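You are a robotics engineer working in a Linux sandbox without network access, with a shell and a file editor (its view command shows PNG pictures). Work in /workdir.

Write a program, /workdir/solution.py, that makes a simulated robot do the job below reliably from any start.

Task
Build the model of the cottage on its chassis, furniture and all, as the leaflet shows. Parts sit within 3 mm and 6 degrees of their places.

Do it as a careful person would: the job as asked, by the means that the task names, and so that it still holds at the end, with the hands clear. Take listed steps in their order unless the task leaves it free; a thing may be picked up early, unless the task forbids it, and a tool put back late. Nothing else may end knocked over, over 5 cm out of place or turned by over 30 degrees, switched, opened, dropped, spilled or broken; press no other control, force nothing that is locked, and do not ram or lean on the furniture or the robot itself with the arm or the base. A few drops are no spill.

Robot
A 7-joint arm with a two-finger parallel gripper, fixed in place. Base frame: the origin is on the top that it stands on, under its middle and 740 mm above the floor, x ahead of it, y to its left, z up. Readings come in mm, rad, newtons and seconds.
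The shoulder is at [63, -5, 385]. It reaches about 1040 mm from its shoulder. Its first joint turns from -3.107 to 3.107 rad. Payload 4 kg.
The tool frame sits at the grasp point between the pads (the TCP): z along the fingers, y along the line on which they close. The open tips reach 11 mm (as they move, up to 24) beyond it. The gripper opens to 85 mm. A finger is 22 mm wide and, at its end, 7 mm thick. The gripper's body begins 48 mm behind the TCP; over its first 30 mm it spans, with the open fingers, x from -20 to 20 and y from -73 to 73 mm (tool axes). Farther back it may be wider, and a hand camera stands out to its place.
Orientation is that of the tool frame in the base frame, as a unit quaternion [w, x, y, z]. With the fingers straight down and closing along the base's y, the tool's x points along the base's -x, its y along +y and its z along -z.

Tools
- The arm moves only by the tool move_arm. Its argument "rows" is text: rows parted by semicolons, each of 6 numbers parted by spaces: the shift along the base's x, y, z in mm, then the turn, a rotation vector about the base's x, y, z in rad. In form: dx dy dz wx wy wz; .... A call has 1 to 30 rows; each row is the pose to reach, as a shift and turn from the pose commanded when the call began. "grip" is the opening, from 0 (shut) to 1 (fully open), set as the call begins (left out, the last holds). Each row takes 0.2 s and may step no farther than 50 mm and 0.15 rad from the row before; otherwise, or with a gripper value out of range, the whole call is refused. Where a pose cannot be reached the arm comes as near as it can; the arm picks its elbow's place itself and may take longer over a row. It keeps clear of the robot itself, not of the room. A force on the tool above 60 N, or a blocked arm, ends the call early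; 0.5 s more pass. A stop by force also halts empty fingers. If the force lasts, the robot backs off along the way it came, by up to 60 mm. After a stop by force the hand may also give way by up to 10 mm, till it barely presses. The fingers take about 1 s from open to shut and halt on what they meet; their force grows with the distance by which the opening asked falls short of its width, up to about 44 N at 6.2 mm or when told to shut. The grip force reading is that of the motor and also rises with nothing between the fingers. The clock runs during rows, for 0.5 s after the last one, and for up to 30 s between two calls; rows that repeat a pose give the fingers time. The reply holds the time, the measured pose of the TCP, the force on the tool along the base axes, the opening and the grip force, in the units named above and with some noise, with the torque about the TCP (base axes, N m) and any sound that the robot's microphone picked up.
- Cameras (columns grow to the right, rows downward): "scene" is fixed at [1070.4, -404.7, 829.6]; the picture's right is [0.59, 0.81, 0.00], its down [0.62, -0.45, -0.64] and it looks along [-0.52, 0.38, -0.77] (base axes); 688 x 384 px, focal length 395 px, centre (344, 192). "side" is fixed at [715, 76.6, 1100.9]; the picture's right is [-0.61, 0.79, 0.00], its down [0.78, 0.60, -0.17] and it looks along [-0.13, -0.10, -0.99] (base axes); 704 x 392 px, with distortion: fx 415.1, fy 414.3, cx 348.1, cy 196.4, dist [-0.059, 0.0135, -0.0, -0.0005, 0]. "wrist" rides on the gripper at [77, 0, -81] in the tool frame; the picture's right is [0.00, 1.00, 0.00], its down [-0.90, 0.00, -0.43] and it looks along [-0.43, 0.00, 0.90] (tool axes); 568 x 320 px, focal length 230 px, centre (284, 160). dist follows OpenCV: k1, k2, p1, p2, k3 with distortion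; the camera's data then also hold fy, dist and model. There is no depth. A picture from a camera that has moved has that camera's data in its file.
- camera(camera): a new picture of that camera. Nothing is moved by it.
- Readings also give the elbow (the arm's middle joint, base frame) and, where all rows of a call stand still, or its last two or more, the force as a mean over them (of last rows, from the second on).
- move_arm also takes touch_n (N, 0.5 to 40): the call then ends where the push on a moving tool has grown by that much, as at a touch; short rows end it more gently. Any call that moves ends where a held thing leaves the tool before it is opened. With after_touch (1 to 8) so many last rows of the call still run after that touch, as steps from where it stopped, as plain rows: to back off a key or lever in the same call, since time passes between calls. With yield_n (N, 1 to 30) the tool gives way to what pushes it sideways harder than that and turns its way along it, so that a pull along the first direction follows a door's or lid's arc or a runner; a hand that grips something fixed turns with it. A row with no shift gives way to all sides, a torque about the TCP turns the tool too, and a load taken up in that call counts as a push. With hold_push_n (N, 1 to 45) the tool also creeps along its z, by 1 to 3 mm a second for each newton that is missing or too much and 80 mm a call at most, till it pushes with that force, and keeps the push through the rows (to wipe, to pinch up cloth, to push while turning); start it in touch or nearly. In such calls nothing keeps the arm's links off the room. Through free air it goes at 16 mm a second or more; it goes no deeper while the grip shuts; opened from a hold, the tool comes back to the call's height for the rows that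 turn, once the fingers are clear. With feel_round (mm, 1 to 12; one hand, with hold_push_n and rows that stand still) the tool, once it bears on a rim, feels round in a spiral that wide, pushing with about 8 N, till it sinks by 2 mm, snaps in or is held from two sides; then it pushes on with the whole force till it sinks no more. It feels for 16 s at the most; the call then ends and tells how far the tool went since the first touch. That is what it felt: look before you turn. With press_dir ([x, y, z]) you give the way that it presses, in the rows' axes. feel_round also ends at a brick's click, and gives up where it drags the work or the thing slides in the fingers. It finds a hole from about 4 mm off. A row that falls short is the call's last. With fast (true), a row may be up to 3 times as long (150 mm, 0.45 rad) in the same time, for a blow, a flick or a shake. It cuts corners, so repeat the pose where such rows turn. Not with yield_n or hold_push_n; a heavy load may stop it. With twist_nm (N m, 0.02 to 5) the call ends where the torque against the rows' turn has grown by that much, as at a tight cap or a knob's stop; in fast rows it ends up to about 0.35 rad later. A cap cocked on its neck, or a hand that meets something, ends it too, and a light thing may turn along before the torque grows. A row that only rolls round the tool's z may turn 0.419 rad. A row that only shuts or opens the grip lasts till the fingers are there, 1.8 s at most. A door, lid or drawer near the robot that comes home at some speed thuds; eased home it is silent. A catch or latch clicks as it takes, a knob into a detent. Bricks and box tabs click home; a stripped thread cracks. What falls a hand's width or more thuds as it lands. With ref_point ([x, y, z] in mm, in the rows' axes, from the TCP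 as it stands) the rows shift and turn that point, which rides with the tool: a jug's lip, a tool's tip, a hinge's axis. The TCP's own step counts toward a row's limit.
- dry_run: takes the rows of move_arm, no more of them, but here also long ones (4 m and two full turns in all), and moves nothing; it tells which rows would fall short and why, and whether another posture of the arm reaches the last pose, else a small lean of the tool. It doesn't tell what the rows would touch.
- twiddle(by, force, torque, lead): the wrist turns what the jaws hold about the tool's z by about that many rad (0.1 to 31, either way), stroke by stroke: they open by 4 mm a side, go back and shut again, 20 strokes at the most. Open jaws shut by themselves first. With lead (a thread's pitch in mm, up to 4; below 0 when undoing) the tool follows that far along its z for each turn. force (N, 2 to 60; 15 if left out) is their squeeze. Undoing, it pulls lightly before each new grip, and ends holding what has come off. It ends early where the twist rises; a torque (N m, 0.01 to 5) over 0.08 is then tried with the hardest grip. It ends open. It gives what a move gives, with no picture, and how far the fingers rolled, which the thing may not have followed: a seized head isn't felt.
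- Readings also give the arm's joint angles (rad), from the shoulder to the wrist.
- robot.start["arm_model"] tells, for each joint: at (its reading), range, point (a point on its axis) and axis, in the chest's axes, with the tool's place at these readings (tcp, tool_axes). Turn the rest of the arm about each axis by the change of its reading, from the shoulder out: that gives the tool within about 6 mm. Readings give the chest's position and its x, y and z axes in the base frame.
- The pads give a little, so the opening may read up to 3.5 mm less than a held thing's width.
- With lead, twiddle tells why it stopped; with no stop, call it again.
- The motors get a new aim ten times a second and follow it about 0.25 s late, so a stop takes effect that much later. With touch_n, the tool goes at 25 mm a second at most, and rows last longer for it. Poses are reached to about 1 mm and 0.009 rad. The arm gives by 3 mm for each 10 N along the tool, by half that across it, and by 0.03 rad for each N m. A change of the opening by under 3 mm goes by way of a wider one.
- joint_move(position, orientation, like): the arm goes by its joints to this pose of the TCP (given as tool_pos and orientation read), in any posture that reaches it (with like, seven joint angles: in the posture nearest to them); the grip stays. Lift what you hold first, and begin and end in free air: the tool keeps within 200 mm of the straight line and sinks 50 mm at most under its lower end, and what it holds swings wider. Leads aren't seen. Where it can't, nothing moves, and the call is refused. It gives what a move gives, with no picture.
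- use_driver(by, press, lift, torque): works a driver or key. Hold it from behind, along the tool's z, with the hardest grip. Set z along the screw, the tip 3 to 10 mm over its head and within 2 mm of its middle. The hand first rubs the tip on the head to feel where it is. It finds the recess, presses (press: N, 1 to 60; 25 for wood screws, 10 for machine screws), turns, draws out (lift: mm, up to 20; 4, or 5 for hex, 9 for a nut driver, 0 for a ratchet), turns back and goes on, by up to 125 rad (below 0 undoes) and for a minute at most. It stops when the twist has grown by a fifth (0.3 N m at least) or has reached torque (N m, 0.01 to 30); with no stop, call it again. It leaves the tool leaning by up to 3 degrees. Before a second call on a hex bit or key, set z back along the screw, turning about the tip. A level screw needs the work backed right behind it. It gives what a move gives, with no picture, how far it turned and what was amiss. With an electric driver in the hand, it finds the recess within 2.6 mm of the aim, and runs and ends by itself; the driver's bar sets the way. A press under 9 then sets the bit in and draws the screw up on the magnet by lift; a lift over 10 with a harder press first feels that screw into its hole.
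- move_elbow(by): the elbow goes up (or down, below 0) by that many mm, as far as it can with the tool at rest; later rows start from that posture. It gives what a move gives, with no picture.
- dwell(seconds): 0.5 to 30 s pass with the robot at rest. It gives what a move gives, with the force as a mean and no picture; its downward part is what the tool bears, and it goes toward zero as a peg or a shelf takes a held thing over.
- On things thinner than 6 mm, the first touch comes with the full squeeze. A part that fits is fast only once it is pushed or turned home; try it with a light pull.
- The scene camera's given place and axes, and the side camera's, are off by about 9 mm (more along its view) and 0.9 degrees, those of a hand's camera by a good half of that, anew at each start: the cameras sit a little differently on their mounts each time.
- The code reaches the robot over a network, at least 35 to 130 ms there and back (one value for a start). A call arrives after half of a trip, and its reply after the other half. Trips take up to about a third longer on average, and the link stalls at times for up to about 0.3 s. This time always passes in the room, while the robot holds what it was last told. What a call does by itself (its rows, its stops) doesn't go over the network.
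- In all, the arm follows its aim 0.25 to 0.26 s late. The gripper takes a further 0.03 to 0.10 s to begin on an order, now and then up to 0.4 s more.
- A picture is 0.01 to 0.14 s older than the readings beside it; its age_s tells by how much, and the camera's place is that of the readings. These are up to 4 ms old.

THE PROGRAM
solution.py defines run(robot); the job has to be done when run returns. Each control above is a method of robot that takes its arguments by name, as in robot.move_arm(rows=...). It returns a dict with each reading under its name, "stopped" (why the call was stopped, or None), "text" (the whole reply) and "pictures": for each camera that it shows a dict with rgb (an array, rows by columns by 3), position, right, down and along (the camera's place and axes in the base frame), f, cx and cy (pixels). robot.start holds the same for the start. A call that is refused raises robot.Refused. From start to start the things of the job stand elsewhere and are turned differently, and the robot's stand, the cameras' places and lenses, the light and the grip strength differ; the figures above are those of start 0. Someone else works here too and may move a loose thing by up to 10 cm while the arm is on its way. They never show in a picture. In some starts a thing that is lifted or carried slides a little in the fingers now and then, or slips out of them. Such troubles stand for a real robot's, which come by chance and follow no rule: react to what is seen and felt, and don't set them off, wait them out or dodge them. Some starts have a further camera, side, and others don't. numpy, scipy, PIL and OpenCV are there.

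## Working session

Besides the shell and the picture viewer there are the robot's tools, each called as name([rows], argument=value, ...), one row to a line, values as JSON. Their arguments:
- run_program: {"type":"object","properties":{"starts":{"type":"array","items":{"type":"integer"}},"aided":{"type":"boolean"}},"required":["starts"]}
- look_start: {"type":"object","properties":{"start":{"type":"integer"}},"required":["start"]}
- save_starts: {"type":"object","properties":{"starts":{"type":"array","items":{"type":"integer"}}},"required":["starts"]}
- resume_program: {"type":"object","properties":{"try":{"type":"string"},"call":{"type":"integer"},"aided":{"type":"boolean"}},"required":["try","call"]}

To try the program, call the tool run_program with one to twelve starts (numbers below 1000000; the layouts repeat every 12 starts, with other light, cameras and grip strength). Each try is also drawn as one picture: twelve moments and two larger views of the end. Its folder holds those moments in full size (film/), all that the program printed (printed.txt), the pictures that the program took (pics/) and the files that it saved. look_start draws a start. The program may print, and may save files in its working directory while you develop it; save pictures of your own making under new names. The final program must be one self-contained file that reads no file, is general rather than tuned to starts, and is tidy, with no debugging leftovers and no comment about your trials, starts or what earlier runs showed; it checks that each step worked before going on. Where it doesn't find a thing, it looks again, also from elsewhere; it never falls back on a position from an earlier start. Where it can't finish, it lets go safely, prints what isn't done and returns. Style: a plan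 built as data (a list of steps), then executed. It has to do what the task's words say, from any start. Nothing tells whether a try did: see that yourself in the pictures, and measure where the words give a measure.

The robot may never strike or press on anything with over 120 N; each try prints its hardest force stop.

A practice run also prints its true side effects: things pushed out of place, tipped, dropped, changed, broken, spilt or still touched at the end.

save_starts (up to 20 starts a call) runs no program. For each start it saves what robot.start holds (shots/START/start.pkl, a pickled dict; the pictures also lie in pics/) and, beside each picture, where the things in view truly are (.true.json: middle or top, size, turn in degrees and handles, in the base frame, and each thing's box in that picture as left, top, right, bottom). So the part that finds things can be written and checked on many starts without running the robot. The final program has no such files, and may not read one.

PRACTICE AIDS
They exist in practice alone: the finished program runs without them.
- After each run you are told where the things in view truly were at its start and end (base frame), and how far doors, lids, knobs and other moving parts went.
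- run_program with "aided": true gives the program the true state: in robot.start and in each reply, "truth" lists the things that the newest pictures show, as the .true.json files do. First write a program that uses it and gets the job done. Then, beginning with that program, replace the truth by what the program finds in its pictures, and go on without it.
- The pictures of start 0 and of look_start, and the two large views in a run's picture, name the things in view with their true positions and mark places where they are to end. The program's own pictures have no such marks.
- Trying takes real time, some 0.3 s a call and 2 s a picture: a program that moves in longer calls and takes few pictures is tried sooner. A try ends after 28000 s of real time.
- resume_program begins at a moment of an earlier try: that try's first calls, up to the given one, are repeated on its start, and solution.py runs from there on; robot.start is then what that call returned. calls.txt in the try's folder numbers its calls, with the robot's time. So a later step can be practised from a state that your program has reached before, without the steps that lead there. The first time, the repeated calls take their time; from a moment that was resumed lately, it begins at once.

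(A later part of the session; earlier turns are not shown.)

```bash
cd /workdir && cat src/s1_math.py src/s2_shapes.py src/s3_kit.py
```

```text
import collections
import contextlib
import copy
import functools
import heapq
import itertools
from dataclasses import dataclass, field, replace

import cv2
import numpy as np
from scipy import fft, ndimage
from scipy.spatial import ConvexHull
from scipy.spatial.transform import Rotation


class Trouble(Exception):
    """A step did not work out; the message says how."""


class Stuck(Trouble):
    """There is no use in trying the step again as things stand."""


# ---------------------------------------------------------------- poses (4 x 4, mm)

def pose(xyz=(0, 0, 0), rot=None):
    T = np.eye(4)
    T[:3, 3] = xyz
    if rot is not None:
        T[:3, :3] = rot
    return T


def rotation(vector):
    return cv2.Rodrigues(np.asarray(vector, float))[0]


def rotvec(R):
    return Rotation.from_matrix(R[:3, :3]).as_rotvec()


def about(axis, degrees):
    return rotation(np.eye(3)["xyz".index(axis)] * np.radians(degrees))


def flat(x, y, z=0.0, yaw=0.0):
    return pose((x, y, z), about("z", yaw))


def inverse(T):
    return np.linalg.inv(T)


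def apply(T, points):
    return np.asarray(points, float) @ T[:3, :3].T + T[:3, 3]


def shifted(T, by):
    return pose(T[:3, 3] + by, T[:3, :3])


def raised(T, by):
    return shifted(T, (0, 0, by))


def at_height(T, z):
    return raised(T, z - T[2, 3])


def nudge(six):
    return pose(six[:3], rotation(six[3:]))


def yaw_of(T):
    return np.degrees(np.arctan2(T[1, 0], T[0, 0]))


def wrap(degrees):
    return (degrees + 180) % 360 - 180


def gap(A, B):
    """Distance (mm) and angle (degrees) between two poses."""
    return np.linalg.norm(A[:3, 3] - B[:3, 3]), np.degrees(np.linalg.norm(rotvec(A[:3, :3] @ B[:3, :3].T)))


def unit(v):
    return v / (np.linalg.norm(v, axis=-1, keepdims=True) + 1e-12)


# ---------------------------------------------------------------- shapes: unions of convex solids

class Solid:
    """A convex outline in (y, z), anticlockwise, drawn out along x; faces may have paints of their own."""

    def __init__(self, x, outline, paint, **faces):
        outline = np.array(outline, float)
        n = len(outline)
        self.corners = np.array([[end, y, z] for end in x for y, z in outline])
        along = unit(np.roll(outline, -1, 0) - outline)
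        self.normals = np.vstack([np.c_[np.zeros(n), along[:, 1], -along[:, 0]], [[-1, 0, 0], [1, 0, 0]]])
        self.offsets = np.r_[(self.normals[:n] * self.corners[:n]).sum(1), -x[0], x[1]]
        self.edges = [e for i in range(n) for e in ((i, (i + 1) % n), (n + i, n + (i + 1) % n), (i, n + i))]
        sides = {"top": (0, 0, 1), "front": (0, -1, 0), "back": (0, 1, 0)}
        self.paints = [next((faces[k] for k, d in sides.items() if k in faces and normal @ d > 0.7), paint)
                       for normal in self.normals]

    def moved(self, T):
        other = copy.copy(self)
        other.corners, other.normals = apply(T, self.corners), self.normals @ T[:3, :3].T
        other.offsets = self.offsets + other.normals @ T[:3, 3]
        return other


def box(x, y, z, paint="other", **faces):
    x, y = [(-v, v) if np.isscalar(v) else v for v in (x, y)]
    return Solid(x, [(y[0], z[0]), (y[1], z[0]), (y[1], z[1]), (y[0], z[1])], paint, **faces)


def gable(x, half, foot, eave, ridge):
    outline = [(-half, foot), (half, foot), (half, eave), (0, ridge), (-half, eave)]
    return Solid(x, outline, "other", top="tile")


def hollow(x, y, length, width, z, depth=10):
    """A pocket for a part of that length and width; only its mouth shows."""
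    a, b = length / 2 + 0.3, width / 2 + 0.3
    pocket = box((x - a, x + a), (y - b, y + b), (z - depth, z + 0.02), "hole")
    pocket.edges = [edge for edge in pocket.edges if pocket.corners[list(edge), 2].min() > z]
    return pocket


def unseen(solid):
    """A solid that is in the way, but too thin to be told by its edges."""
    solid.edges = []
    return solid


class Shape:
    def __init__(self, *solids, spacing=4.0):
        self.solids = solids
        self.spacing = spacing
        width = max(len(s.offsets) for s in solids)
        picks = [np.minimum(np.arange(width), len(s.offsets) - 1) for s in solids]
        self.normals = np.stack([s.normals[k] for s, k in zip(solids, picks)], 1).astype(np.float32)
        self.offsets = np.stack([s.offsets[k] for s, k in zip(solids, picks)], 1).astype(np.float32)
        self.paints = np.append(np.stack([np.array(s.paints)[k] for s, k in zip(solids, picks)], 1), "outside")
        self.pockets = np.array([set(s.paints) == {"hole"} for s in solids])
        self.corners = np.vstack([s.corners for s in solids])
        self.low, self.high = self.corners.min(0), self.corners.max(0)
        self.middle = (self.low + self.high) / 2
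        self.radius = np.linalg.norm(self.high - self.low) / 2
        first = np.cumsum([0] + [len(s.corners) for s in solids])
        ends, shares = [], []
        for base, solid in zip(first, solids):
            for i, j in solid.edges:
                count = int(np.linalg.norm(solid.corners[i] - solid.corners[j]) / spacing - 0.2)
                ends += [(base + i, base + j)] * count
                shares += [(k + 1) / (count + 1) for k in range(count)]
        self.ends, self.shares = np.array(ends), np.array(shares)[:, None]
        a, b = self.corners[self.ends[:, 0]], self.corners[self.ends[:, 1]]
        self.points, self.tangents = a + (b - a) * self.shares, unit(b - a)
        self.cloud = np.vstack([self.corners, self.points])
        self.inner = np.vstack([s.corners * share + s.corners.mean(0) * (1 - share) for s in solids for share in (0.2, 0.6)])

    def along_normals(self, vectors):
        return (self.normals.reshape(-1, 3) @ np.float32(vectors).T).reshape(*self.offsets.shape, len(vectors))

    def cast(self, eye, rays):
        """Depth and face (-1 for none) that each ray from the eye meets first."""
        rate = self.along_normals(rays) + np.float32(1e-12)
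        t = (self.offsets - self.normals @ np.float32(eye))[..., None] / rate
        entering = np.where(rate < 0, t, -np.inf)
        enter = entering.max(0)
        enter[(enter > np.where(rate > 0, t, np.inf).min(0)) | (enter < 0)] = np.inf
        solid, each = enter.argmin(0), np.arange(len(rays))
        depth = enter[solid, each]
        return depth, np.where(np.isfinite(depth), entering[:, solid, each].argmax(0) * len(self.solids) + solid, -1)

    def distance(self, points):
        """A lower bound on how far each point is outside the shape (below 0: inside)."""
        each = (self.along_normals(points) - self.offsets[..., None]).max(0)
        return np.maximum(each[~self.pockets].min(0), -each[self.pockets].min(0, initial=np.inf))

    def same_face(self, a, b):
        planes = np.vstack([np.c_[self.normals.reshape(-1, 3), self.offsets.ravel() / 10], np.zeros(4)])
        return (self.paints[a] == self.paints[b]) & (np.abs(planes[a] - planes[b]).max(1) < 0.05)

    def clear_edges(self, eye, focal):
        """The edge points that the eye sees with no other edge close by, and the paints on their two sides."""
        reach = np.linalg.norm(self.points - eye, axis=1)
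        rays = (self.points - eye) / reach[:, None]
        seen = np.flatnonzero(self.cast(eye, rays)[0] > reach - 0.3)
        side = unit(np.cross(rays[seen], self.tangents[seen])) / focal
        far_a, near_a, near_b, far_b = [self.cast(eye, rays[seen] + k * side)[1] for k in (-2.2, -0.5, 0.5, 2.2)]
        clear = ~self.same_face(near_a, near_b) & self.same_face(far_a, near_a) & self.same_face(near_b, far_b)
        return seen[clear], self.paints[near_a[clear]], self.paints[near_b[clear]]


@dataclass(eq=False)
class Body:
    """A shape at a pose."""
    shape: Shape
    pose: np.ndarray

    def middle(self):
        return apply(self.pose, self.shape.middle)

    def cloud(self):
        return apply(self.pose, self.shape.cloud)

    def bounds(self):
        corners = apply(self.pose, self.shape.corners)
        return corners.min(0), corners.max(0)

    def local(self, points):
        return (points - self.pose[:3, 3]) @ self.pose[:3, :3]

    def distance(self, points):
        local = self.local(points)
        rough = functools.reduce(np.maximum, np.maximum(self.shape.low - local, local - self.shape.high).T)
        near = rough < 30
        rough[near] = self.shape.distance(local[near])
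        return rough

    def clearance(self, other):
        apart = max(*(self.bounds[0] - other.bounds[1]), *(other.bounds[0] - self.bounds[1]))
        return apart if apart > 30 else min(self.distance(other.cloud).min(), other.distance(self.cloud).min())

    def hides(self, eye, points):
        """Which of the points this body hides from the eye."""
        reach = np.linalg.norm(points - eye, axis=1)
        rays, way = (points - eye) / reach[:, None], self.middle - eye
        hidden = (way @ way - (rays @ way) ** 2 < self.shape.radius ** 2) & (rays @ way - self.shape.radius < reach)
        if hidden.any():
            hidden[hidden] = self.shape.cast(self.local(eye), rays[hidden] @ self.pose[:3, :3])[0] < reach[hidden] - 0.7
        return hidden


@functools.lru_cache(maxsize=8)
def joined(shape, *bodies):
    """A shape together with bodies that are placed in its frame, less the hollows that they fill."""
    kept = [solid for solid, pocket in zip(shape.solids, shape.pockets)
            if not pocket or all(body.distance(solid.corners).max() > 1 for body in bodies)]
    more = [solid.moved(body.pose) for body in bodies for solid in body.shape.solids]
    return Shape(*kept, *more, spacing=5) if more else shape


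def room(movers, bodies):
    """The least clearance between any of the moving bodies and the table or any other body."""
    lowest = min(mover.bounds[0][2] for mover in movers)
    return min([lowest] + [mover.clearance(body) for mover in movers for body in bodies])


def ground(points, bodies):
    """The height of the highest surface under each point."""
    heights = np.arange(0.25, points[:, 2].max(), 0.5)
    columns = points[:, None] * (1, 1, 0) + heights[:, None] * (0, 0, 1)
    solid = np.any([body.distance(columns.reshape(-1, 3)) < 0 for body in bodies], axis=0).reshape(len(points), -1)
    return (solid * (heights + 0.25) * (heights < points[:, 2:])).max(1, initial=0)

# ---------------------------------------------------------------- the kit (origins: middle of the underside)

DECK = 46.0
TAB = 10.0
FLOOR = DECK - TAB
SQUARE = [(1, 1), (1, -1), (-1, 1), (-1, -1)]


@dataclass(frozen=True)
class Grip:
    """Where the pads take a part: their middle, the height of their tips, the axis they close on, the width."""
    x: float
    y: float
    tips: float
    axis: str
    width: float
    cost: float = 0.0


@dataclass(frozen=True, eq=False)
class Kind:
    shape: Shape
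    grips: list
    symmetry: int = 1


def panel(tab, spans, paint="lime", **faces):
    faces = faces or {"front": "green", "back": "beige"}
    return Shape(box(tab / 2, 3, (0, TAB)), *[box(x, 3, (TAB, top), paint, **faces) for x, top in spans])


def panel_grips(top, *places):
    return [Grip(x, 0, top - 24, "y", 6, 3 * rank) for rank, x in enumerate(places)]


BED = Kind(Shape(box(23.8, 18.8, (0, 22.8), "brown"), box((-23.8, -21), 18.8, (22.8, 36), "brown"),
                 box((-21, 23.6), 18.5, (22.8, 24.4), "blue"), box((-19.3, -10.2), (2.4, 16.8), (24.4, 27.7), "white"),
                 box((-19.3, -10.2), (-16.8, -2.4), (24.4, 27.7), "white"), spacing=3),
           [Grip(0, 0, 13.5, "y", 38), Grip(0, 0, 13.5, "x", 48, 4)])
KITCHEN = Kind(Shape(box(29, (-20, -2), (0, 33), "white"), box((11, 29), (-2, 20), (0, 33), "white"),
                     box((-29, 31), (-20, -1), (33, 35), "counter"), box((11.5, 31), (-1, 21), (33, 35), "counter"),
                     box((-12, 8), (-16.3, -1), (35, 35.1)), spacing=3),
               [Grip(-6, -10.5, 14, "y", 19), Grip(1, -10, 14, "x", 60, 4), Grip(19, 0.5, 14, "y", 41, 8)])
SOFA = Kind(Shape(box(22.7, 9.8, (0, 20.7), "orange"), box(22.7, (4.5, 9.8), (20.7, 32.3), "orange"),
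                  *[box(x, (-9.8, 4.5), (20.7, 26.4), "orange") for x in ((18.6, 22.7), (-22.7, -18.6))], spacing=3),
            [Grip(0, 0, 13, "y", 20), Grip(0, 0, 13, "x", 46, 4)])
WINDOW = Kind(Shape(box(25.8, (-11.3, 1.3), (0, 37.7), "white", front="other"),
                    box(20.3, (1.3, 9.2), (0, 37.7), "white"), box(25.8, (9.2, 12), (0, 29.5)), spacing=3),
              [Grip(0, 0.35, 14, "y", 23.3), Grip(0, -12, 16, "x", 52, 25)])
STAIR = Kind(Shape(box(14, 12, (0, 14), "brown"), box(14, (-4, 12), (14, 22), "brown"),
                   box(14, (4, 12), (22, 30), "brown"), spacing=3),
             [Grip(0, 0, 13, "x", 28)])
CHIMNEY = Kind(Shape(box(7, 7, (0, 34), "stone"), box(8.5, 8.5, (34, 38), "dark"), spacing=3),
               [Grip(0, 0, 18, "y", 17)], symmetry=4)
PORCH_ROOF = Kind(Shape(gable((-28, 28), 60, 6.5, 9.5, 28.5), box(16, 40, (0, 6.5))),
                  [Grip(0, y, 9, "x", 55, abs(y) / 4) for y in (0, 18, -18)], symmetry=2)
MAIN_ROOF = Kind(Shape(gable((-100, 100), 60, 7, 9, 28), box(88, 44, (0, 7)), box((-70, 30), 20, (15, 45), "other"),
                       gable((-72.3, 32.5), 22.8, 45, 47.3, 53.2), box((55, 77), 11, (20, 39), "dark"),
                       hollow(66, 0, 14, 14, 39), spacing=5),
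                 [Grip(x, 0, 27, "y", 44, abs(x) / 5) for x in (0, 15, -20, -40)])
POST = Kind(Shape(box(5, 5, (0, 78), "brown"), spacing=3), [Grip(x, 0, 58, "y", 10, abs(x) / 2) for x in (0, 4, -4)],
            symmetry=4)
LONG_WALL = Kind(panel(150, [(95, 78)]), panel_grips(78, 0, 25, -25))
NOTCHED_WALL = Kind(panel(130, [((-95, -6), 78), ((-6, 36), 40), ((36, 95), 78)]), panel_grips(78, -22, -40, 52))
END_WALL = Kind(panel(60, [(44.5, 78)]), panel_grips(78, 0, 20, -20))
ENTRANCE_WALL = Kind(panel(50, [(44.5, 78)]), panel_grips(78, 0, 20, -20))
PARTITION = Kind(panel(40, [(44.5, 70)], "cream", top="cream"), panel_grips(70, 0, 20, -20))
RAILING = Kind(panel(56, [(39, 38)], "brown", top="brown"), panel_grips(40, 0, 15, -15), symmetry=2)

POCKETS = [(0, 48, 150, 6), (0, -48, 130, 6), (-92, 0, 6, 60), (-24, 0, 6, 40), (92, 0, 6, 50), (152, 0, 6, 56),
           (-59, 0, 48, 38), (54, 30, 46, 20), (15, -32, 58, 18), (35, -21, 18, 40),
           *[(131 + 21 * i, 46 * j, 10, 10) for i, j in SQUARE]]
TOW_BAR = [unseen(box((-138, -134), 2, (16, 43))),
           *[unseen(box((0, 46), 1.7, (31, 34.5))).moved(flat(-137, 0, 0, yaw)) for yaw in (36, -36)]]
CHASSIS = Shape(box((-147, 179), (-89.3, 73), (0, 16), top="gravel"), hollow(131, -71.3, 28, 24, 16, 7),
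                box((-100, 163), 57, (FLOOR, DECK), "wood"), *[hollow(*pocket, DECK) for pocket in POCKETS],
                *TOW_BAR)
ROBOT_STAND = Shape(box((-125, 124), (-130, 220), (72, 101)), box(80, 80, (0, 72)), box((-95, -25), (130, 200), (101, 900)),
                    box((5, 115), 55, (101, 330)), spacing=12)
BEHIND_BENCH = Shape(box(2000, (340, 2000), (0, 2000)), spacing=500)
PAGE = pose((0, 0, 2), about("x", 60))
LEAFLET = Shape(box(211, (0, 299), (-2, 0)).moved(PAGE), box((75, 197), (10, 72), (0, 0.1), "dark").moved(PAGE), spacing=8)
# The print on the leaflet's page, as blots: middle, half width, half height, darkness.
BLOTS = [(-80, 279, 125, 10, 1.0), (-132, 213, 52, 22, 1.8), (2, 212, 42, 22, 1.0), (138, 205, 34, 20, 0.8),
         (-134, 124, 32, 26, 1.3), (2, 124, 40, 24, 1.0), (138, 124, 32, 26, 1.4),
         (-134, 38, 34, 24, 1.0), (2, 45, 48, 30, 2.4), (136, 41, 68, 34, 2.8)]


@dataclass(frozen=True)
class Step:
    """One part: its stage in the leaflet, its place on the chassis (x, y, z, yaw), how deep it goes in there, how far
    aside it comes down, from where the hand looks past it, and the holder that it waits in with its place there."""
    stage: int
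    name: str
    kind: Kind
    place: tuple
    depth: float = TAB
    aside: tuple = (0, 0, 0)
    peek: tuple = (0, 0, 0)
    holder: str = ""
    slot: tuple = (0, 0)


PLAN = [
    Step(2, "sofa", SOFA, (54, 30, FLOOR, 0)),
    Step(2, "kitchen", KITCHEN, (15, -21, FLOOR, 0)),
    Step(2, "bed", BED, (-59, 0, FLOOR, 0)),
    Step(3, "entrance wall", ENTRANCE_WALL, (92, 0, FLOOR, 90), holder="rack", slot=(57, -25, 8)),
    Step(3, "end wall", END_WALL, (-92, 0, FLOOR, -90), holder="rack", slot=(-57, -25, 8)),
    Step(3, "partition", PARTITION, (-24, 0, FLOOR, 90), holder="rack", slot=(-57, -80, 8)),
    Step(4, "notched wall", NOTCHED_WALL, (0, -48, FLOOR, 0), aside=(0, -4, 0), holder="rack", slot=(0, 30, 8)),
    Step(4, "long wall", LONG_WALL, (0, 48, FLOOR, 180), aside=(0, 4, 0), holder="rack", slot=(0, 85, 8)),
    Step(5, "railing", RAILING, (152, 0, FLOOR, 90), holder="rack", slot=(57, -80, 8)),
    *[Step(5, f"post {n + 1}", POST, (131 + 21 * i, 46 * j, FLOOR, 0), aside=(0, 2 * j, 0), holder="post stand",
           slot=(22 * i, 22 * j, 8)) for n, (i, j) in enumerate(SQUARE)],
    Step(5, "window", WINDOW, (15, -53.15, FLOOR + 40, 0), depth=38),
    Step(6, "porch roof", PORCH_ROOF, (131, 0, FLOOR + 71.5, 0), depth=6.5),
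    Step(6, "main roof", MAIN_ROOF, (0, 0, FLOOR + 71.5, 0), depth=7, peek=(0, -130, 0)),
    Step(7, "steps", STAIR, (131, -71.3, 9, 0), depth=7, aside=(0, -3, 0)),
    Step(7, "chimney", CHIMNEY, (66, 0, FLOOR + 100, 0)),
]


def holder(name, half):
    """A wooden block with a slot for the foot of each part that waits in it."""
    feet = [(step.slot[:2], np.ptp(step.kind.shape.solids[0].corners, axis=0)[:2]) for step in PLAN if step.holder == name]
    return Shape(box(half, half, (0, 18), "wood"), *[hollow(*at, *size, 18) for at, size in feet], spacing=5)


HOLDERS = {"rack": (holder("rack", 105), 1), "post stand": (holder("post stand", 40), 4)}
SEARCH_ORDER = ["rack", "main roof", "post stand", "porch roof", "bed", "sofa", "steps", "window", "kitchen", "chimney"]


# ---------------------------------------------------------------- the hand (tool frame)

DOWN = np.diag([-1.0, 1.0, -1.0])
MOUNT = pose((77, 0, -82), about("y", -25.5) @ about("z", 90))


def tip_reach(opening):
    """How far the finger tips stand out beyond the TCP."""
    return np.sqrt(57.15 ** 2 - (opening / 2 - 5.4) ** 2) - 32.5


@functools.lru_cache(maxsize=None)
def fingers(opening):
    a, tip = opening / 2, tip_reach(opening)
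    crank = np.radians(33) - np.arcsin((a - 5.4) / 57.15)
    y, z = 37.5 + 32 * np.cos(crank), 32 * np.sin(crank) - 83
    links = np.array([(8, -93), (y, z - 7), (y, z + 4), (a + 32, tip - 47), (a + 13, tip - 39), (a + 2, tip - 39)])
    right = [box(11, (a, a + 7.5), (tip - 38, tip)),
             Solid((-13.5, 13.5), [(a + 2, tip - 50), (a + 31, tip - 57), (a + 31, tip - 45), (a + 10, tip - 16)], "other"),
             Solid((-20, 20), links[ConvexHull(links).vertices], "other")]
    return Shape(*right, *[solid.moved(flat(0, 0, 0, 180)) for solid in right], spacing=6)


@functools.lru_cache(maxsize=None)
def hand(opening):
    return Shape(*fingers(opening).solids, box(20, 45, (-78, -48)), box(44, 44, (-310, -78)),
                 box((40, 102), 17, (-115, -68)), box((-77, -37), 22, (-132, -78)), box((40, 102), 50, (-178, -128)),
                 spacing=9)
```

```bash
cd /workdir && cat src/s4_vision.py src/s5_search.py
```

```text
# ---------------------------------------------------------------- pictures

def camera_pose(picture):
    axes = np.array([picture["right"], picture["down"], picture["along"]], float).T
    return pose(picture["position"], Rotation.from_matrix(axes).as_matrix())


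class Lens:
    """What all pictures of one camera share: how it sits on its mount, and its colour cast."""

    def __init__(self, mount):
        self.mount = mount
        self.cast = np.zeros(3)


class View:
    """A picture with the pose of what carried the camera, and the parts of the robot that were in front of it."""

    def __init__(self, picture, lens, carrier, cover):
        self.lens, self.carrier, self.covers = lens, carrier, []
        self.focal, self.centre = picture["f"], np.array([picture["cx"], picture["cy"]], float)
        self.light = ((np.asarray(picture["rgb"]) / 255.0) ** 2.2).astype(np.float32)
        self.size = np.array(self.light.shape[1::-1])
        self.free = np.ones(self.light.shape[:2], np.uint8)
        self.cover(cover)

    def cover(self, body):
        self.covers.append(body)
        self.blot(self.free, body)

    @property
    def pose(self):
        return self.carrier @ self.lens.mount

    @property
    def eye(self):
        return self.pose[:3, 3]

    def all_rays(self):
        grid = np.stack(np.meshgrid(*[np.arange(n) + 0.5 for n in self.size]), -1)
        return np.float32(self.rays(grid.reshape(-1, 2)).reshape(*self.free.shape, 3))

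    def edge_planes(self):
        """For each pixel: the normal of the plane through the eye and the edge there, and that edge's strength."""
        smooth = cv2.GaussianBlur(np.log(self.light + 0.02), (0, 0), 0.7)
        gx, gy = cv2.Sobel(smooth, -1, 1, 0) / 8, cv2.Sobel(smooth, -1, 0, 1) / 8
        channel = (gx ** 2 + gy ** 2).argmax(2)[..., None]
        gx, gy = [np.take_along_axis(g, channel, 2)[..., 0] for g in (gx, gy)]
        x, y = np.meshgrid(*[(np.arange(n) + 0.5 - c) / self.focal for n, c in zip(self.size, self.centre)])
        power = gx ** 2 + gy ** 2
        return np.float32(unit(np.dstack([gx, gy, -gx * x - gy * y]) @ self.pose[:3, :3].T)), power / (power + 0.07 ** 2)

    def grain(self):
        """For each pixel: the doubled direction of a level edge there, as long as it is strong, and the sharpness."""
        normals, strength = self.edge_planes()
        steepness = (-self.all_rays()[..., 2]).clip(0)
        return (np.complex64((unit(normals[..., :2]) @ (1, 1j)) ** 2 * strength),
                np.float32((steepness * self.focal / self.eye[2]) ** 2))

    def warp(self, image, plane, cell, size):
        """An image of this view's pixels, as it falls on a grid of cells in the x-y plane of a pose."""
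        lens = np.array([[self.focal, 0, self.centre[0] - 0.5], [0, self.focal, self.centre[1] - 0.5], [0, 0, 1]])
        to_picture = lens @ (inverse(self.pose) @ plane)[:3, [0, 1, 3]] * (cell, cell, 1)
        return cv2.warpPerspective(image, to_picture, size, flags=cv2.INTER_LINEAR | cv2.WARP_INVERSE_MAP)

    def pixels(self, points):
        q = apply(inverse(self.pose), points)
        return q[..., :2] / np.maximum(q[..., 2:], 1.0) * self.focal + self.centre

    def rays(self, uv):
        return unit(np.c_[(uv - self.centre) / self.focal, np.ones(len(uv))]) @ self.pose[:3, :3].T

    def blot(self, mask, body):
        """Clear the pixels of a mask that a body takes up, and a few around them."""
        for solid in body.shape.solids:
            outline = cv2.convexHull(self.pixels(apply(body.pose, solid.corners)).clip(-9e3, 9e3).astype(np.int32))
            cv2.fillConvexPoly(mask, outline, 0)
            cv2.polylines(mask, [outline], True, 0, 4)

    def inside(self, uv, margin=5):
        return ((uv > margin) & (uv < self.size - margin)).all(-1)

    def shows(self, points):
        uv = self.pixels(points)
        return self.inside(uv) & (lookup(self.free, uv) > 0)


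def lookup(image, uv):
    u, v = [np.clip(uv[..., i], 0, image.shape[1 - i] - 1).astype(np.intp) for i in (0, 1)]
    return image[v, u]


@dataclass
class Edges:
    """Points on a shape's edges and where one view shows them, measured across the edge."""
    points: np.ndarray
    found: np.ndarray
    across: np.ndarray
    weight: np.ndarray


def find_edges(view, body, radius, others=()):
    shape, T = body.shape, body.pose
    picked, before, after = shape.clear_edges(body.local(view.eye), view.focal)
    points, tangents = apply(T, shape.points[picked]), shape.tangents[picked] @ T[:3, :3].T
    uv = view.pixels(points)
    along = view.pixels(points + tangents * shape.spacing / 2) - uv
    keep = view.inside(uv, radius + 3) & (np.linalg.norm(along, axis=1) > 0.6)
    side = np.cross(points - view.eye, tangents) * 2.5 / view.focal
    for other, sign in itertools.product([*view.covers, *others], (1, -1)):
        keep[keep] = ~other.hides(view.eye, (points + sign * side)[keep])
    brighter = ((before == "hole").astype(int) - (after == "hole"))[keep]
    points, uv, along = shape.points[picked][keep], uv[keep], along[keep]
    across = unit(np.c_[-along[:, 1], along[:, 0]])
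    if not len(points):
        return Edges(points, uv, across, np.zeros(0))
    offsets = np.arange(-radius - 1.5, radius + 1.51, 0.25)
    grid = uv[:, None] + offsets[:, None] * across[:, None] - 0.5
    profile = np.mean([cv2.remap(view.light, (grid + share * along[:, None]).astype(np.float32), None, cv2.INTER_LINEAR)
                       for share in (-0.7, -0.35, 0, 0.35, 0.7)], axis=0)
    change, offsets = profile[:, 6:] - profile[:, :-6], offsets[3:-3]
    step = np.linalg.norm(change, axis=2) * (change.sum(2) * brighter[:, None] >= 0)
    contrast = step / (np.linalg.norm(profile[:, 6:] + profile[:, :-6], axis=2) / 2 + 0.02)
    peak = np.zeros(step.shape, bool)
    peak[:, 1:-1] = (step[:, 1:-1] >= step[:, 2:]) & (step[:, 1:-1] > step[:, :-2])
    contrast = np.minimum(contrast, 0.6) * peak
    rows, best = np.arange(len(step)), (contrast * np.exp(-0.8 * (offsets / radius) ** 2)).argmax(1)
    crest = np.clip(step - 0.7 * step[rows, best, None], 0, None) * (np.abs(offsets - offsets[best, None]) < 1.1)
    offset = crest @ offsets / (crest.sum(1) + 1e-9)
    return Edges(points, uv + offset[:, None] * across, across, np.clip((contrast[rows, best] - 0.08) / 0.25, 0, 1))


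def misfit(view, edges, T, frame):
    """Pixel errors of the edges, and their rates for a nudge of the body (in a frame) and of the camera."""
    camera = view.pose
    points = apply(T, edges.points)
    q = apply(inverse(camera), points)
    error = ((view.pixels(points) - edges.found) * edges.across).sum(1)
    rate = np.c_[edges.across, -(edges.across * q[:, :2]).sum(1) / q[:, 2]] * view.focal / q[:, 2:]
    turned = rate @ camera[:3, :3].T @ frame[:3, :3]
    return error, np.c_[turned, np.cross(apply(inverse(frame), points), turned)], -np.c_[rate, np.cross(q, rate)]


def robust(error, edges, scale):
    return edges.weight ** 2 / (1 + (error / scale) ** 2) ** 2


ON_TABLE = (10, 10, 0, 0, 0, 10)


@dataclass
class Fit:
    """A fitted pose, the share of the expected edges that were found there, and how many were expected."""
    pose: np.ndarray
    share: float
    count: int


def fit(views, body, others=(), slack=ON_TABLE, frame=None, radii=(4, 2.5, 1.5)):
    """Move a body onto its edges in the views; slack is how far (mm, degrees) it may be off along a frame's axes."""
    frame = body.pose if frame is None else frame
    spread = np.r_[slack[:3], np.radians(slack[3:])]
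    T, moved = body.pose, np.zeros(6)
    for radius in radii:
        edges = [find_edges(view, Body(body.shape, T), radius, others) for view in views]
        for scale in (radius, radius / 2, radius / 3, radius / 3):
            normal, pull = np.eye(6), -moved
            for view, seen in zip(views, edges):
                error, rates, _ = misfit(view, seen, T, frame)
                weighted = (rates * spread).T * robust(error, seen, scale)
                normal, pull = normal + weighted @ (rates * spread), pull - weighted @ error
            moved = moved + np.linalg.solve(normal, pull)
            T = frame @ nudge(moved * spread) @ inverse(frame) @ body.pose
    hits = np.concatenate([seen.weight * np.exp(-(misfit(view, seen, T, frame)[0] / 0.8) ** 2)
                           for view, seen in zip(views, edges)])
    return Fit(T, hits.sum() / (len(hits) + 5), len(hits))


def calibrate(views, shape, guesses):
    """Fit the camera's mount together with the pose of a body on the table, from a guess of it for each view."""
    lens, T = views[0].lens, flat(*guesses[0][:2, 3], 0, yaw_of(guesses[0]))
    spread = np.r_[100, 100, 0, 0, 0, 1, 10, 10, 10, 0.02, 0.02, 0.02]
    for radius in (2.5, 2.5, 1.5, 1.5):
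        edges = [find_edges(view, Body(shape, guess), radius) for view, guess in zip(views, guesses)]
        for scale in (50, 10, 2, 1, 0.5, 0.5):
            normal, pull = np.eye(12), np.zeros(12)
            for view, seen in zip(views, edges):
                error, *rates = misfit(view, seen, T, T)
                rates = np.hstack(rates) * spread
                weighted = rates.T * robust(error, seen, scale)
                normal, pull = normal + weighted @ rates, pull - weighted @ error
            change = np.linalg.solve(normal, pull) * spread
            T, lens.mount = T @ nudge(change[:6]), lens.mount @ nudge(change[6:])
        guesses = [T] * len(views)
    return fit(views, Body(shape, T), radii=(1.5,))

# ---------------------------------------------------------------- finding things by their paints and outlines

# Middle and spread of each paint in (warmth, greenness, brightness): logarithms, relative to the deck's wood.
PAINTS = {
    "table": ((-1.15, -0.10, -0.70), (0.15, 0.08, 0.42)),
    "wood": ((-0.02, 0.01, -0.50), (0.18, 0.08, 1.10)),
    "gravel": ((-0.55, -0.02, -0.50), (0.22, 0.08, 0.90)),
    "hole": ((-0.50, -0.10, -3.40), (1.20, 0.40, 1.30)),
    "white": ((-0.97, -0.08, 0.20), (0.18, 0.08, 0.75)),
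    "counter": ((0.05, 0.03, -1.70), (0.35, 0.10, 0.60)),
    "blue": ((-2.70, -0.14, -0.90), (0.50, 0.18, 0.80)),
    "brown": ((0.60, -0.05, -1.50), (0.35, 0.10, 1.10)),
    "orange": ((1.30, 0.09, -1.30), (0.40, 0.13, 1.10)),
    "tile": ((-0.24, -0.29, -2.00), (0.35, 0.10, 0.95)),
    "stone": ((-0.83, -0.07, -1.60), (0.28, 0.08, 0.85)),
    "dark": ((-1.10, -0.13, -2.80), (0.35, 0.12, 1.20)),
    "green": ((-0.65, 0.38, -2.00), (0.40, 0.22, 1.00)),
    "lime": ((-0.92, 0.36, -0.55), (0.22, 0.12, 0.80)),
    "beige": ((-0.38, 0.00, -0.10), (0.18, 0.08, 0.80)),
    "cream": ((-0.45, -0.01, -0.20), (0.24, 0.08, 0.85)),
}


def tones(light):
    red, green, blue = np.moveaxis(np.log(light + 0.003), -1, 0)
    return np.stack([red - blue, green - (red + blue) / 2, green], -1)


def balance(views, chassis):
    """Set a camera's colour cast from the bare deck of the porch."""
    points = apply(chassis, lattice(30, 10) * (0.5, 1, 0) + (125, 0, DECK))
    seen = [lookup(view.light, view.pixels(points[view.shows(points)])) for view in views]
    views[0].lens.cast = np.median(tones(np.vstack(seen)), axis=0)


def lattice(reach, step, axes=np.eye(3)[:2]):
    ticks = np.arange(-reach, reach + 1e-6, step)
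    return np.array(list(itertools.product(ticks, ticks))) @ axes


def likeness(view, names):
    """For each of these paints, how much each pixel of a view is like it, from 0 to 1."""
    tone = tones(view.light) - np.float32(view.lens.cast)
    return [np.exp(-0.5 * (((tone - middle) / spread) ** 2).sum(-1))
            for middle, spread in np.float32([PAINTS[name] for name in names])]


class Canvas:
    """A view as evidence for one shape, without the pixels that other bodies take up."""

    def __init__(self, view, shape, others=()):
        self.view = view
        self.names = sorted(set(shape.paints) & set(PAINTS))
        self.layer_of = np.array([self.names.index(paint) if paint in self.names else -1 for paint in shape.paints])
        self.free = view.free.copy()
        for body in others:
            view.blot(self.free, body)
        self.free[[0, -1]] = self.free[:, [0, -1]] = 0

    def layers(self):
        """For each paint, how much more a pixel is like it than like the table; last, how unlike all of them."""
        table, *likes = likeness(self.view, ["table", *self.names])
        inner = [2 * like / (like + table + 0.15) - 1 for like in likes]
        return np.stack([*inner, -np.max(inner, axis=0)], -1)

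    def shows(self, points):
        return lookup(self.free, self.view.pixels(points))

    def judge(self, body):
        """The evidence of the paints on the body and just around it, and the share of it that this view shows."""
        view = self.view
        corners = view.pixels(apply(body.pose, body.shape.corners))
        low, high = corners.min(0).clip(-50, view.size), corners.max(0).clip(0, view.size + 50)
        step = max(np.sqrt(np.prod(high - low) / 400), 1.0)
        grid = np.stack(np.meshgrid(*[np.arange(a - 2.5 * step, b + 2.5 * step, step) for a, b in zip(low, high)]), -1)
        uv = grid.reshape(-1, 2)
        rays = view.rays(uv)
        depth, face = body.shape.cast(body.local(view.eye), rays @ body.pose[:3, :3])
        layer = self.layer_of[face]
        hit = (face >= 0).reshape(grid.shape[:2]).astype(np.uint8)
        rim = (cv2.dilate(hit, np.ones((5, 5), np.uint8)) > hit).ravel()
        layer[rim], depth[rim] = len(self.names), np.linalg.norm(body.middle - view.eye)
        keep = layer >= 0
        weight = np.bincount(layer[keep])[layer[keep]] ** -0.25
        weight *= self.shows(view.eye + rays[keep] * depth[keep, None]) / max(weight.sum(), 1e-9)
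        return lookup(self.layers, uv[keep])[np.arange(len(weight)), layer[keep]] @ weight, weight.sum()


def agreement(canvases, body):
    """How well the paints agree with a body (-1 to 1), and how many times over the views show it."""
    evidence, shown = np.sum([canvas.judge(body) for canvas in canvases] + [(0, 0)], axis=0)
    return evidence / (shown + 0.3), shown


@dataclass
class Area:
    """A rectangle of the table: ranges along the x and y of a pose."""
    frame: np.ndarray
    xs: tuple
    ys: tuple

    def points(self, step, z):
        return apply(self.frame, [(x, y, z) for x in np.arange(*self.xs, step) for y in np.arange(*self.ys, step)])


def around(point, reach):
    return Area(flat(*point[:2]), (-reach, reach), (-reach, reach))


def grain_at_levels(canvases, frame, size, cell, levels):
    """The views' mean edge directions on level planes, in the cells of a grid that starts at the frame."""
    total = np.zeros((len(levels), size[1], size[0], 3), np.float32)
    for canvas in canvases:
        view = canvas.view
        grain, sharpness = view.grain
        turned = grain * np.complex64(np.exp(-2j * np.radians(yaw_of(frame))))
        layers = np.dstack([turned.real, turned.imag, np.ones_like(sharpness)]) * (sharpness * canvas.free)[..., None]
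        layers = cv2.GaussianBlur(layers, (0, 0), max(0.4 * cell * view.focal / view.eye[2], 0.7))
        for plan, z in zip(total, levels):
            plan += view.warp(layers, raised(frame, z), cell, size)
    return np.complex64((total[..., 0] + 1j * total[..., 1]) / (total[..., 2] + 0.1 * np.percentile(total[0, ..., 2], 90) + 1e-6))


def outlines(canvases, shape, rest, area, symmetry, count):
    """The poses in an area where the edges that a resting shape shows from above best follow those in the views."""
    rest = pose(-apply(rest, shape.middle) * (1, 1, 0)) @ rest
    picked = shape.clear_edges(apply(inverse(rest), (0, 0, 1e5)), 2e5)[0]
    points, tangents = apply(rest, shape.points[picked]), shape.tangents[picked] @ rest[:3, :3].T
    heading = unit(tangents[:, :2]) @ (1, 1j)
    lengthwise = (np.abs(heading.real) > np.abs(heading.imag)).astype(int)
    doubled = -heading ** 2 / np.bincount(lengthwise)[lengthwise] / 2
    radius = np.hypot(points[:, 0], points[:, 1]).max()
    cell = 1.5 + radius / 30
    tier = np.unique(np.round(points[:, 2] / cell / 1.5), return_inverse=True)[1]
    levels = np.bincount(tier, points[:, 2]) / np.bincount(tier)
    half = int(radius / cell) + 1
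    frame = area.frame @ pose((area.xs[0] - half * cell, area.ys[0] - half * cell, 0))
    across, down = [int((b - a) / cell) + 1 for a, b in (area.xs, area.ys)]
    size = tuple(fft.next_fast_len(n + 2 * half) for n in (across, down))
    spectra = fft.fft2(grain_at_levels(canvases, frame, size, cell, levels))
    yaws = np.linspace(0, 360 / symmetry, int(4.5 * radius / cell / symmetry) + 1, endpoint=False)
    scores = []
    for yaw in yaws:
        cells = np.round(points @ about("z", yaw)[:2].T / cell)
        in_x, in_y = [np.exp(np.complex64(2j * np.pi * np.outer(at, fft.fftfreq(n)))) for at, n in zip(cells.T, size)]
        in_x *= np.conj(doubled * np.exp(2j * np.radians(yaw)))[:, None]
        product = sum(spectrum * (in_y[tier == k].T @ in_x[tier == k]) for k, spectrum in enumerate(spectra))
        scores.append(fft.ifft2(product).real[half:half + down, half:half + across])
    scores = np.array(scores)
    spread = np.array([cv2.dilate(score, np.ones((5, 5), np.uint8)) for score in scores])
    peaks = np.argwhere(scores == functools.reduce(np.maximum, (np.roll(spread, by, 0) for by in range(-2, 3))))
    peaks = peaks[np.argsort(-scores[tuple(peaks.T)], kind="stable")[:count]]
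    return [(scores[k, j, i], frame @ flat((i + half) * cell, (j + half) * cell, 0, yaws[k]) @ rest) for k, j, i in peaks]


@dataclass
class Find:
    """A pose with how well the paints and the edges agree there, and how much else speaks against it."""
    pose: np.ndarray
    paints: float
    edges: float
    doubt: float = 0.0

    @property
    def score(self):
        return self.paints + self.edges - self.doubt


def best_views(canvases, body, count, spread=2):
    def cost(canvas):
        return np.linalg.norm(canvas.view.eye - body.middle) / (canvas.shows(body.cloud[::5]).mean() + 1e-3)
    ranked = sorted(canvases, key=cost)
    return [canvas for canvas in ranked[:count] if cost(canvas) < spread * cost(ranked[0])]


def settle(canvases, body, others, slack=ON_TABLE, enough=0.7):
    """Fit a roughly placed body to its edges, and rate the result; less, if it is not shown enough times over."""
    fitted = fit([canvas.view for canvas in canvases], body, others, slack, pose(body.middle), (5, 2.5, 1.5))
    paints, shown = agreement(canvases, Body(body.shape, fitted.pose))
    return Find(fitted.pose, paints, fitted.share * min(shown / enough, 1))


def search(views, shape, area, others=(), symmetry=1):
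    """The best matches for a shape that stands upright on the table somewhere in the area."""
    canvases = [Canvas(view, shape, others) for view in views]
    rough = []
    for score, T in outlines(canvases, shape, np.eye(4), area, symmetry, 30):
        body = Body(shape, T)
        if all(body.clearance(other) > -6 for other in others):
            near = best_views(canvases, body, 3)
            rough.append((2 * score + agreement(near, body)[0], near, body))
    finds = [settle(near, body, others) for _, near, body in sorted(rough, key=lambda item: -item[0])[:5]]
    return sorted(finds, key=lambda find: -find.score)


def match_print(view, poses, shifts):
    """Of these poses and shifts of the leaflet, how well its print correlates with the view at best, and where."""
    x, y = [grid.ravel() for grid in np.meshgrid(np.arange(-204, 205, 12.0), np.arange(6, 295, 12.0))]
    model = -sum(dark * np.exp(-(((x - u) / a) ** 2 + ((y - v) / b) ** 2) ** 2) for u, v, a, b, dark in BLOTS)
    brightness = cv2.GaussianBlur(np.log(view.light[..., 1] + 0.01), (0, 0), 1.5)
    results = []
    for T in poses:
        uv = view.pixels(apply(T @ PAGE, np.c_[x, y, 0 * x]) + shifts[:, None])
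        shown = view.inside(uv) & (lookup(view.free, uv) > 0)
        seen, meant = [unit((values - (values * shown).sum(1, keepdims=True) / (shown.sum(1, keepdims=True) + 1e-6)) * shown)
                       for values in (lookup(brightness, uv), model)]
        scores = (seen * meant).sum(1) * np.minimum(shown.mean(1) / 0.7, 1)
        results.append((scores.max(), shifted(T, shifts[scores.argmax()])))
    return max(results, key=lambda result: result[0])
```

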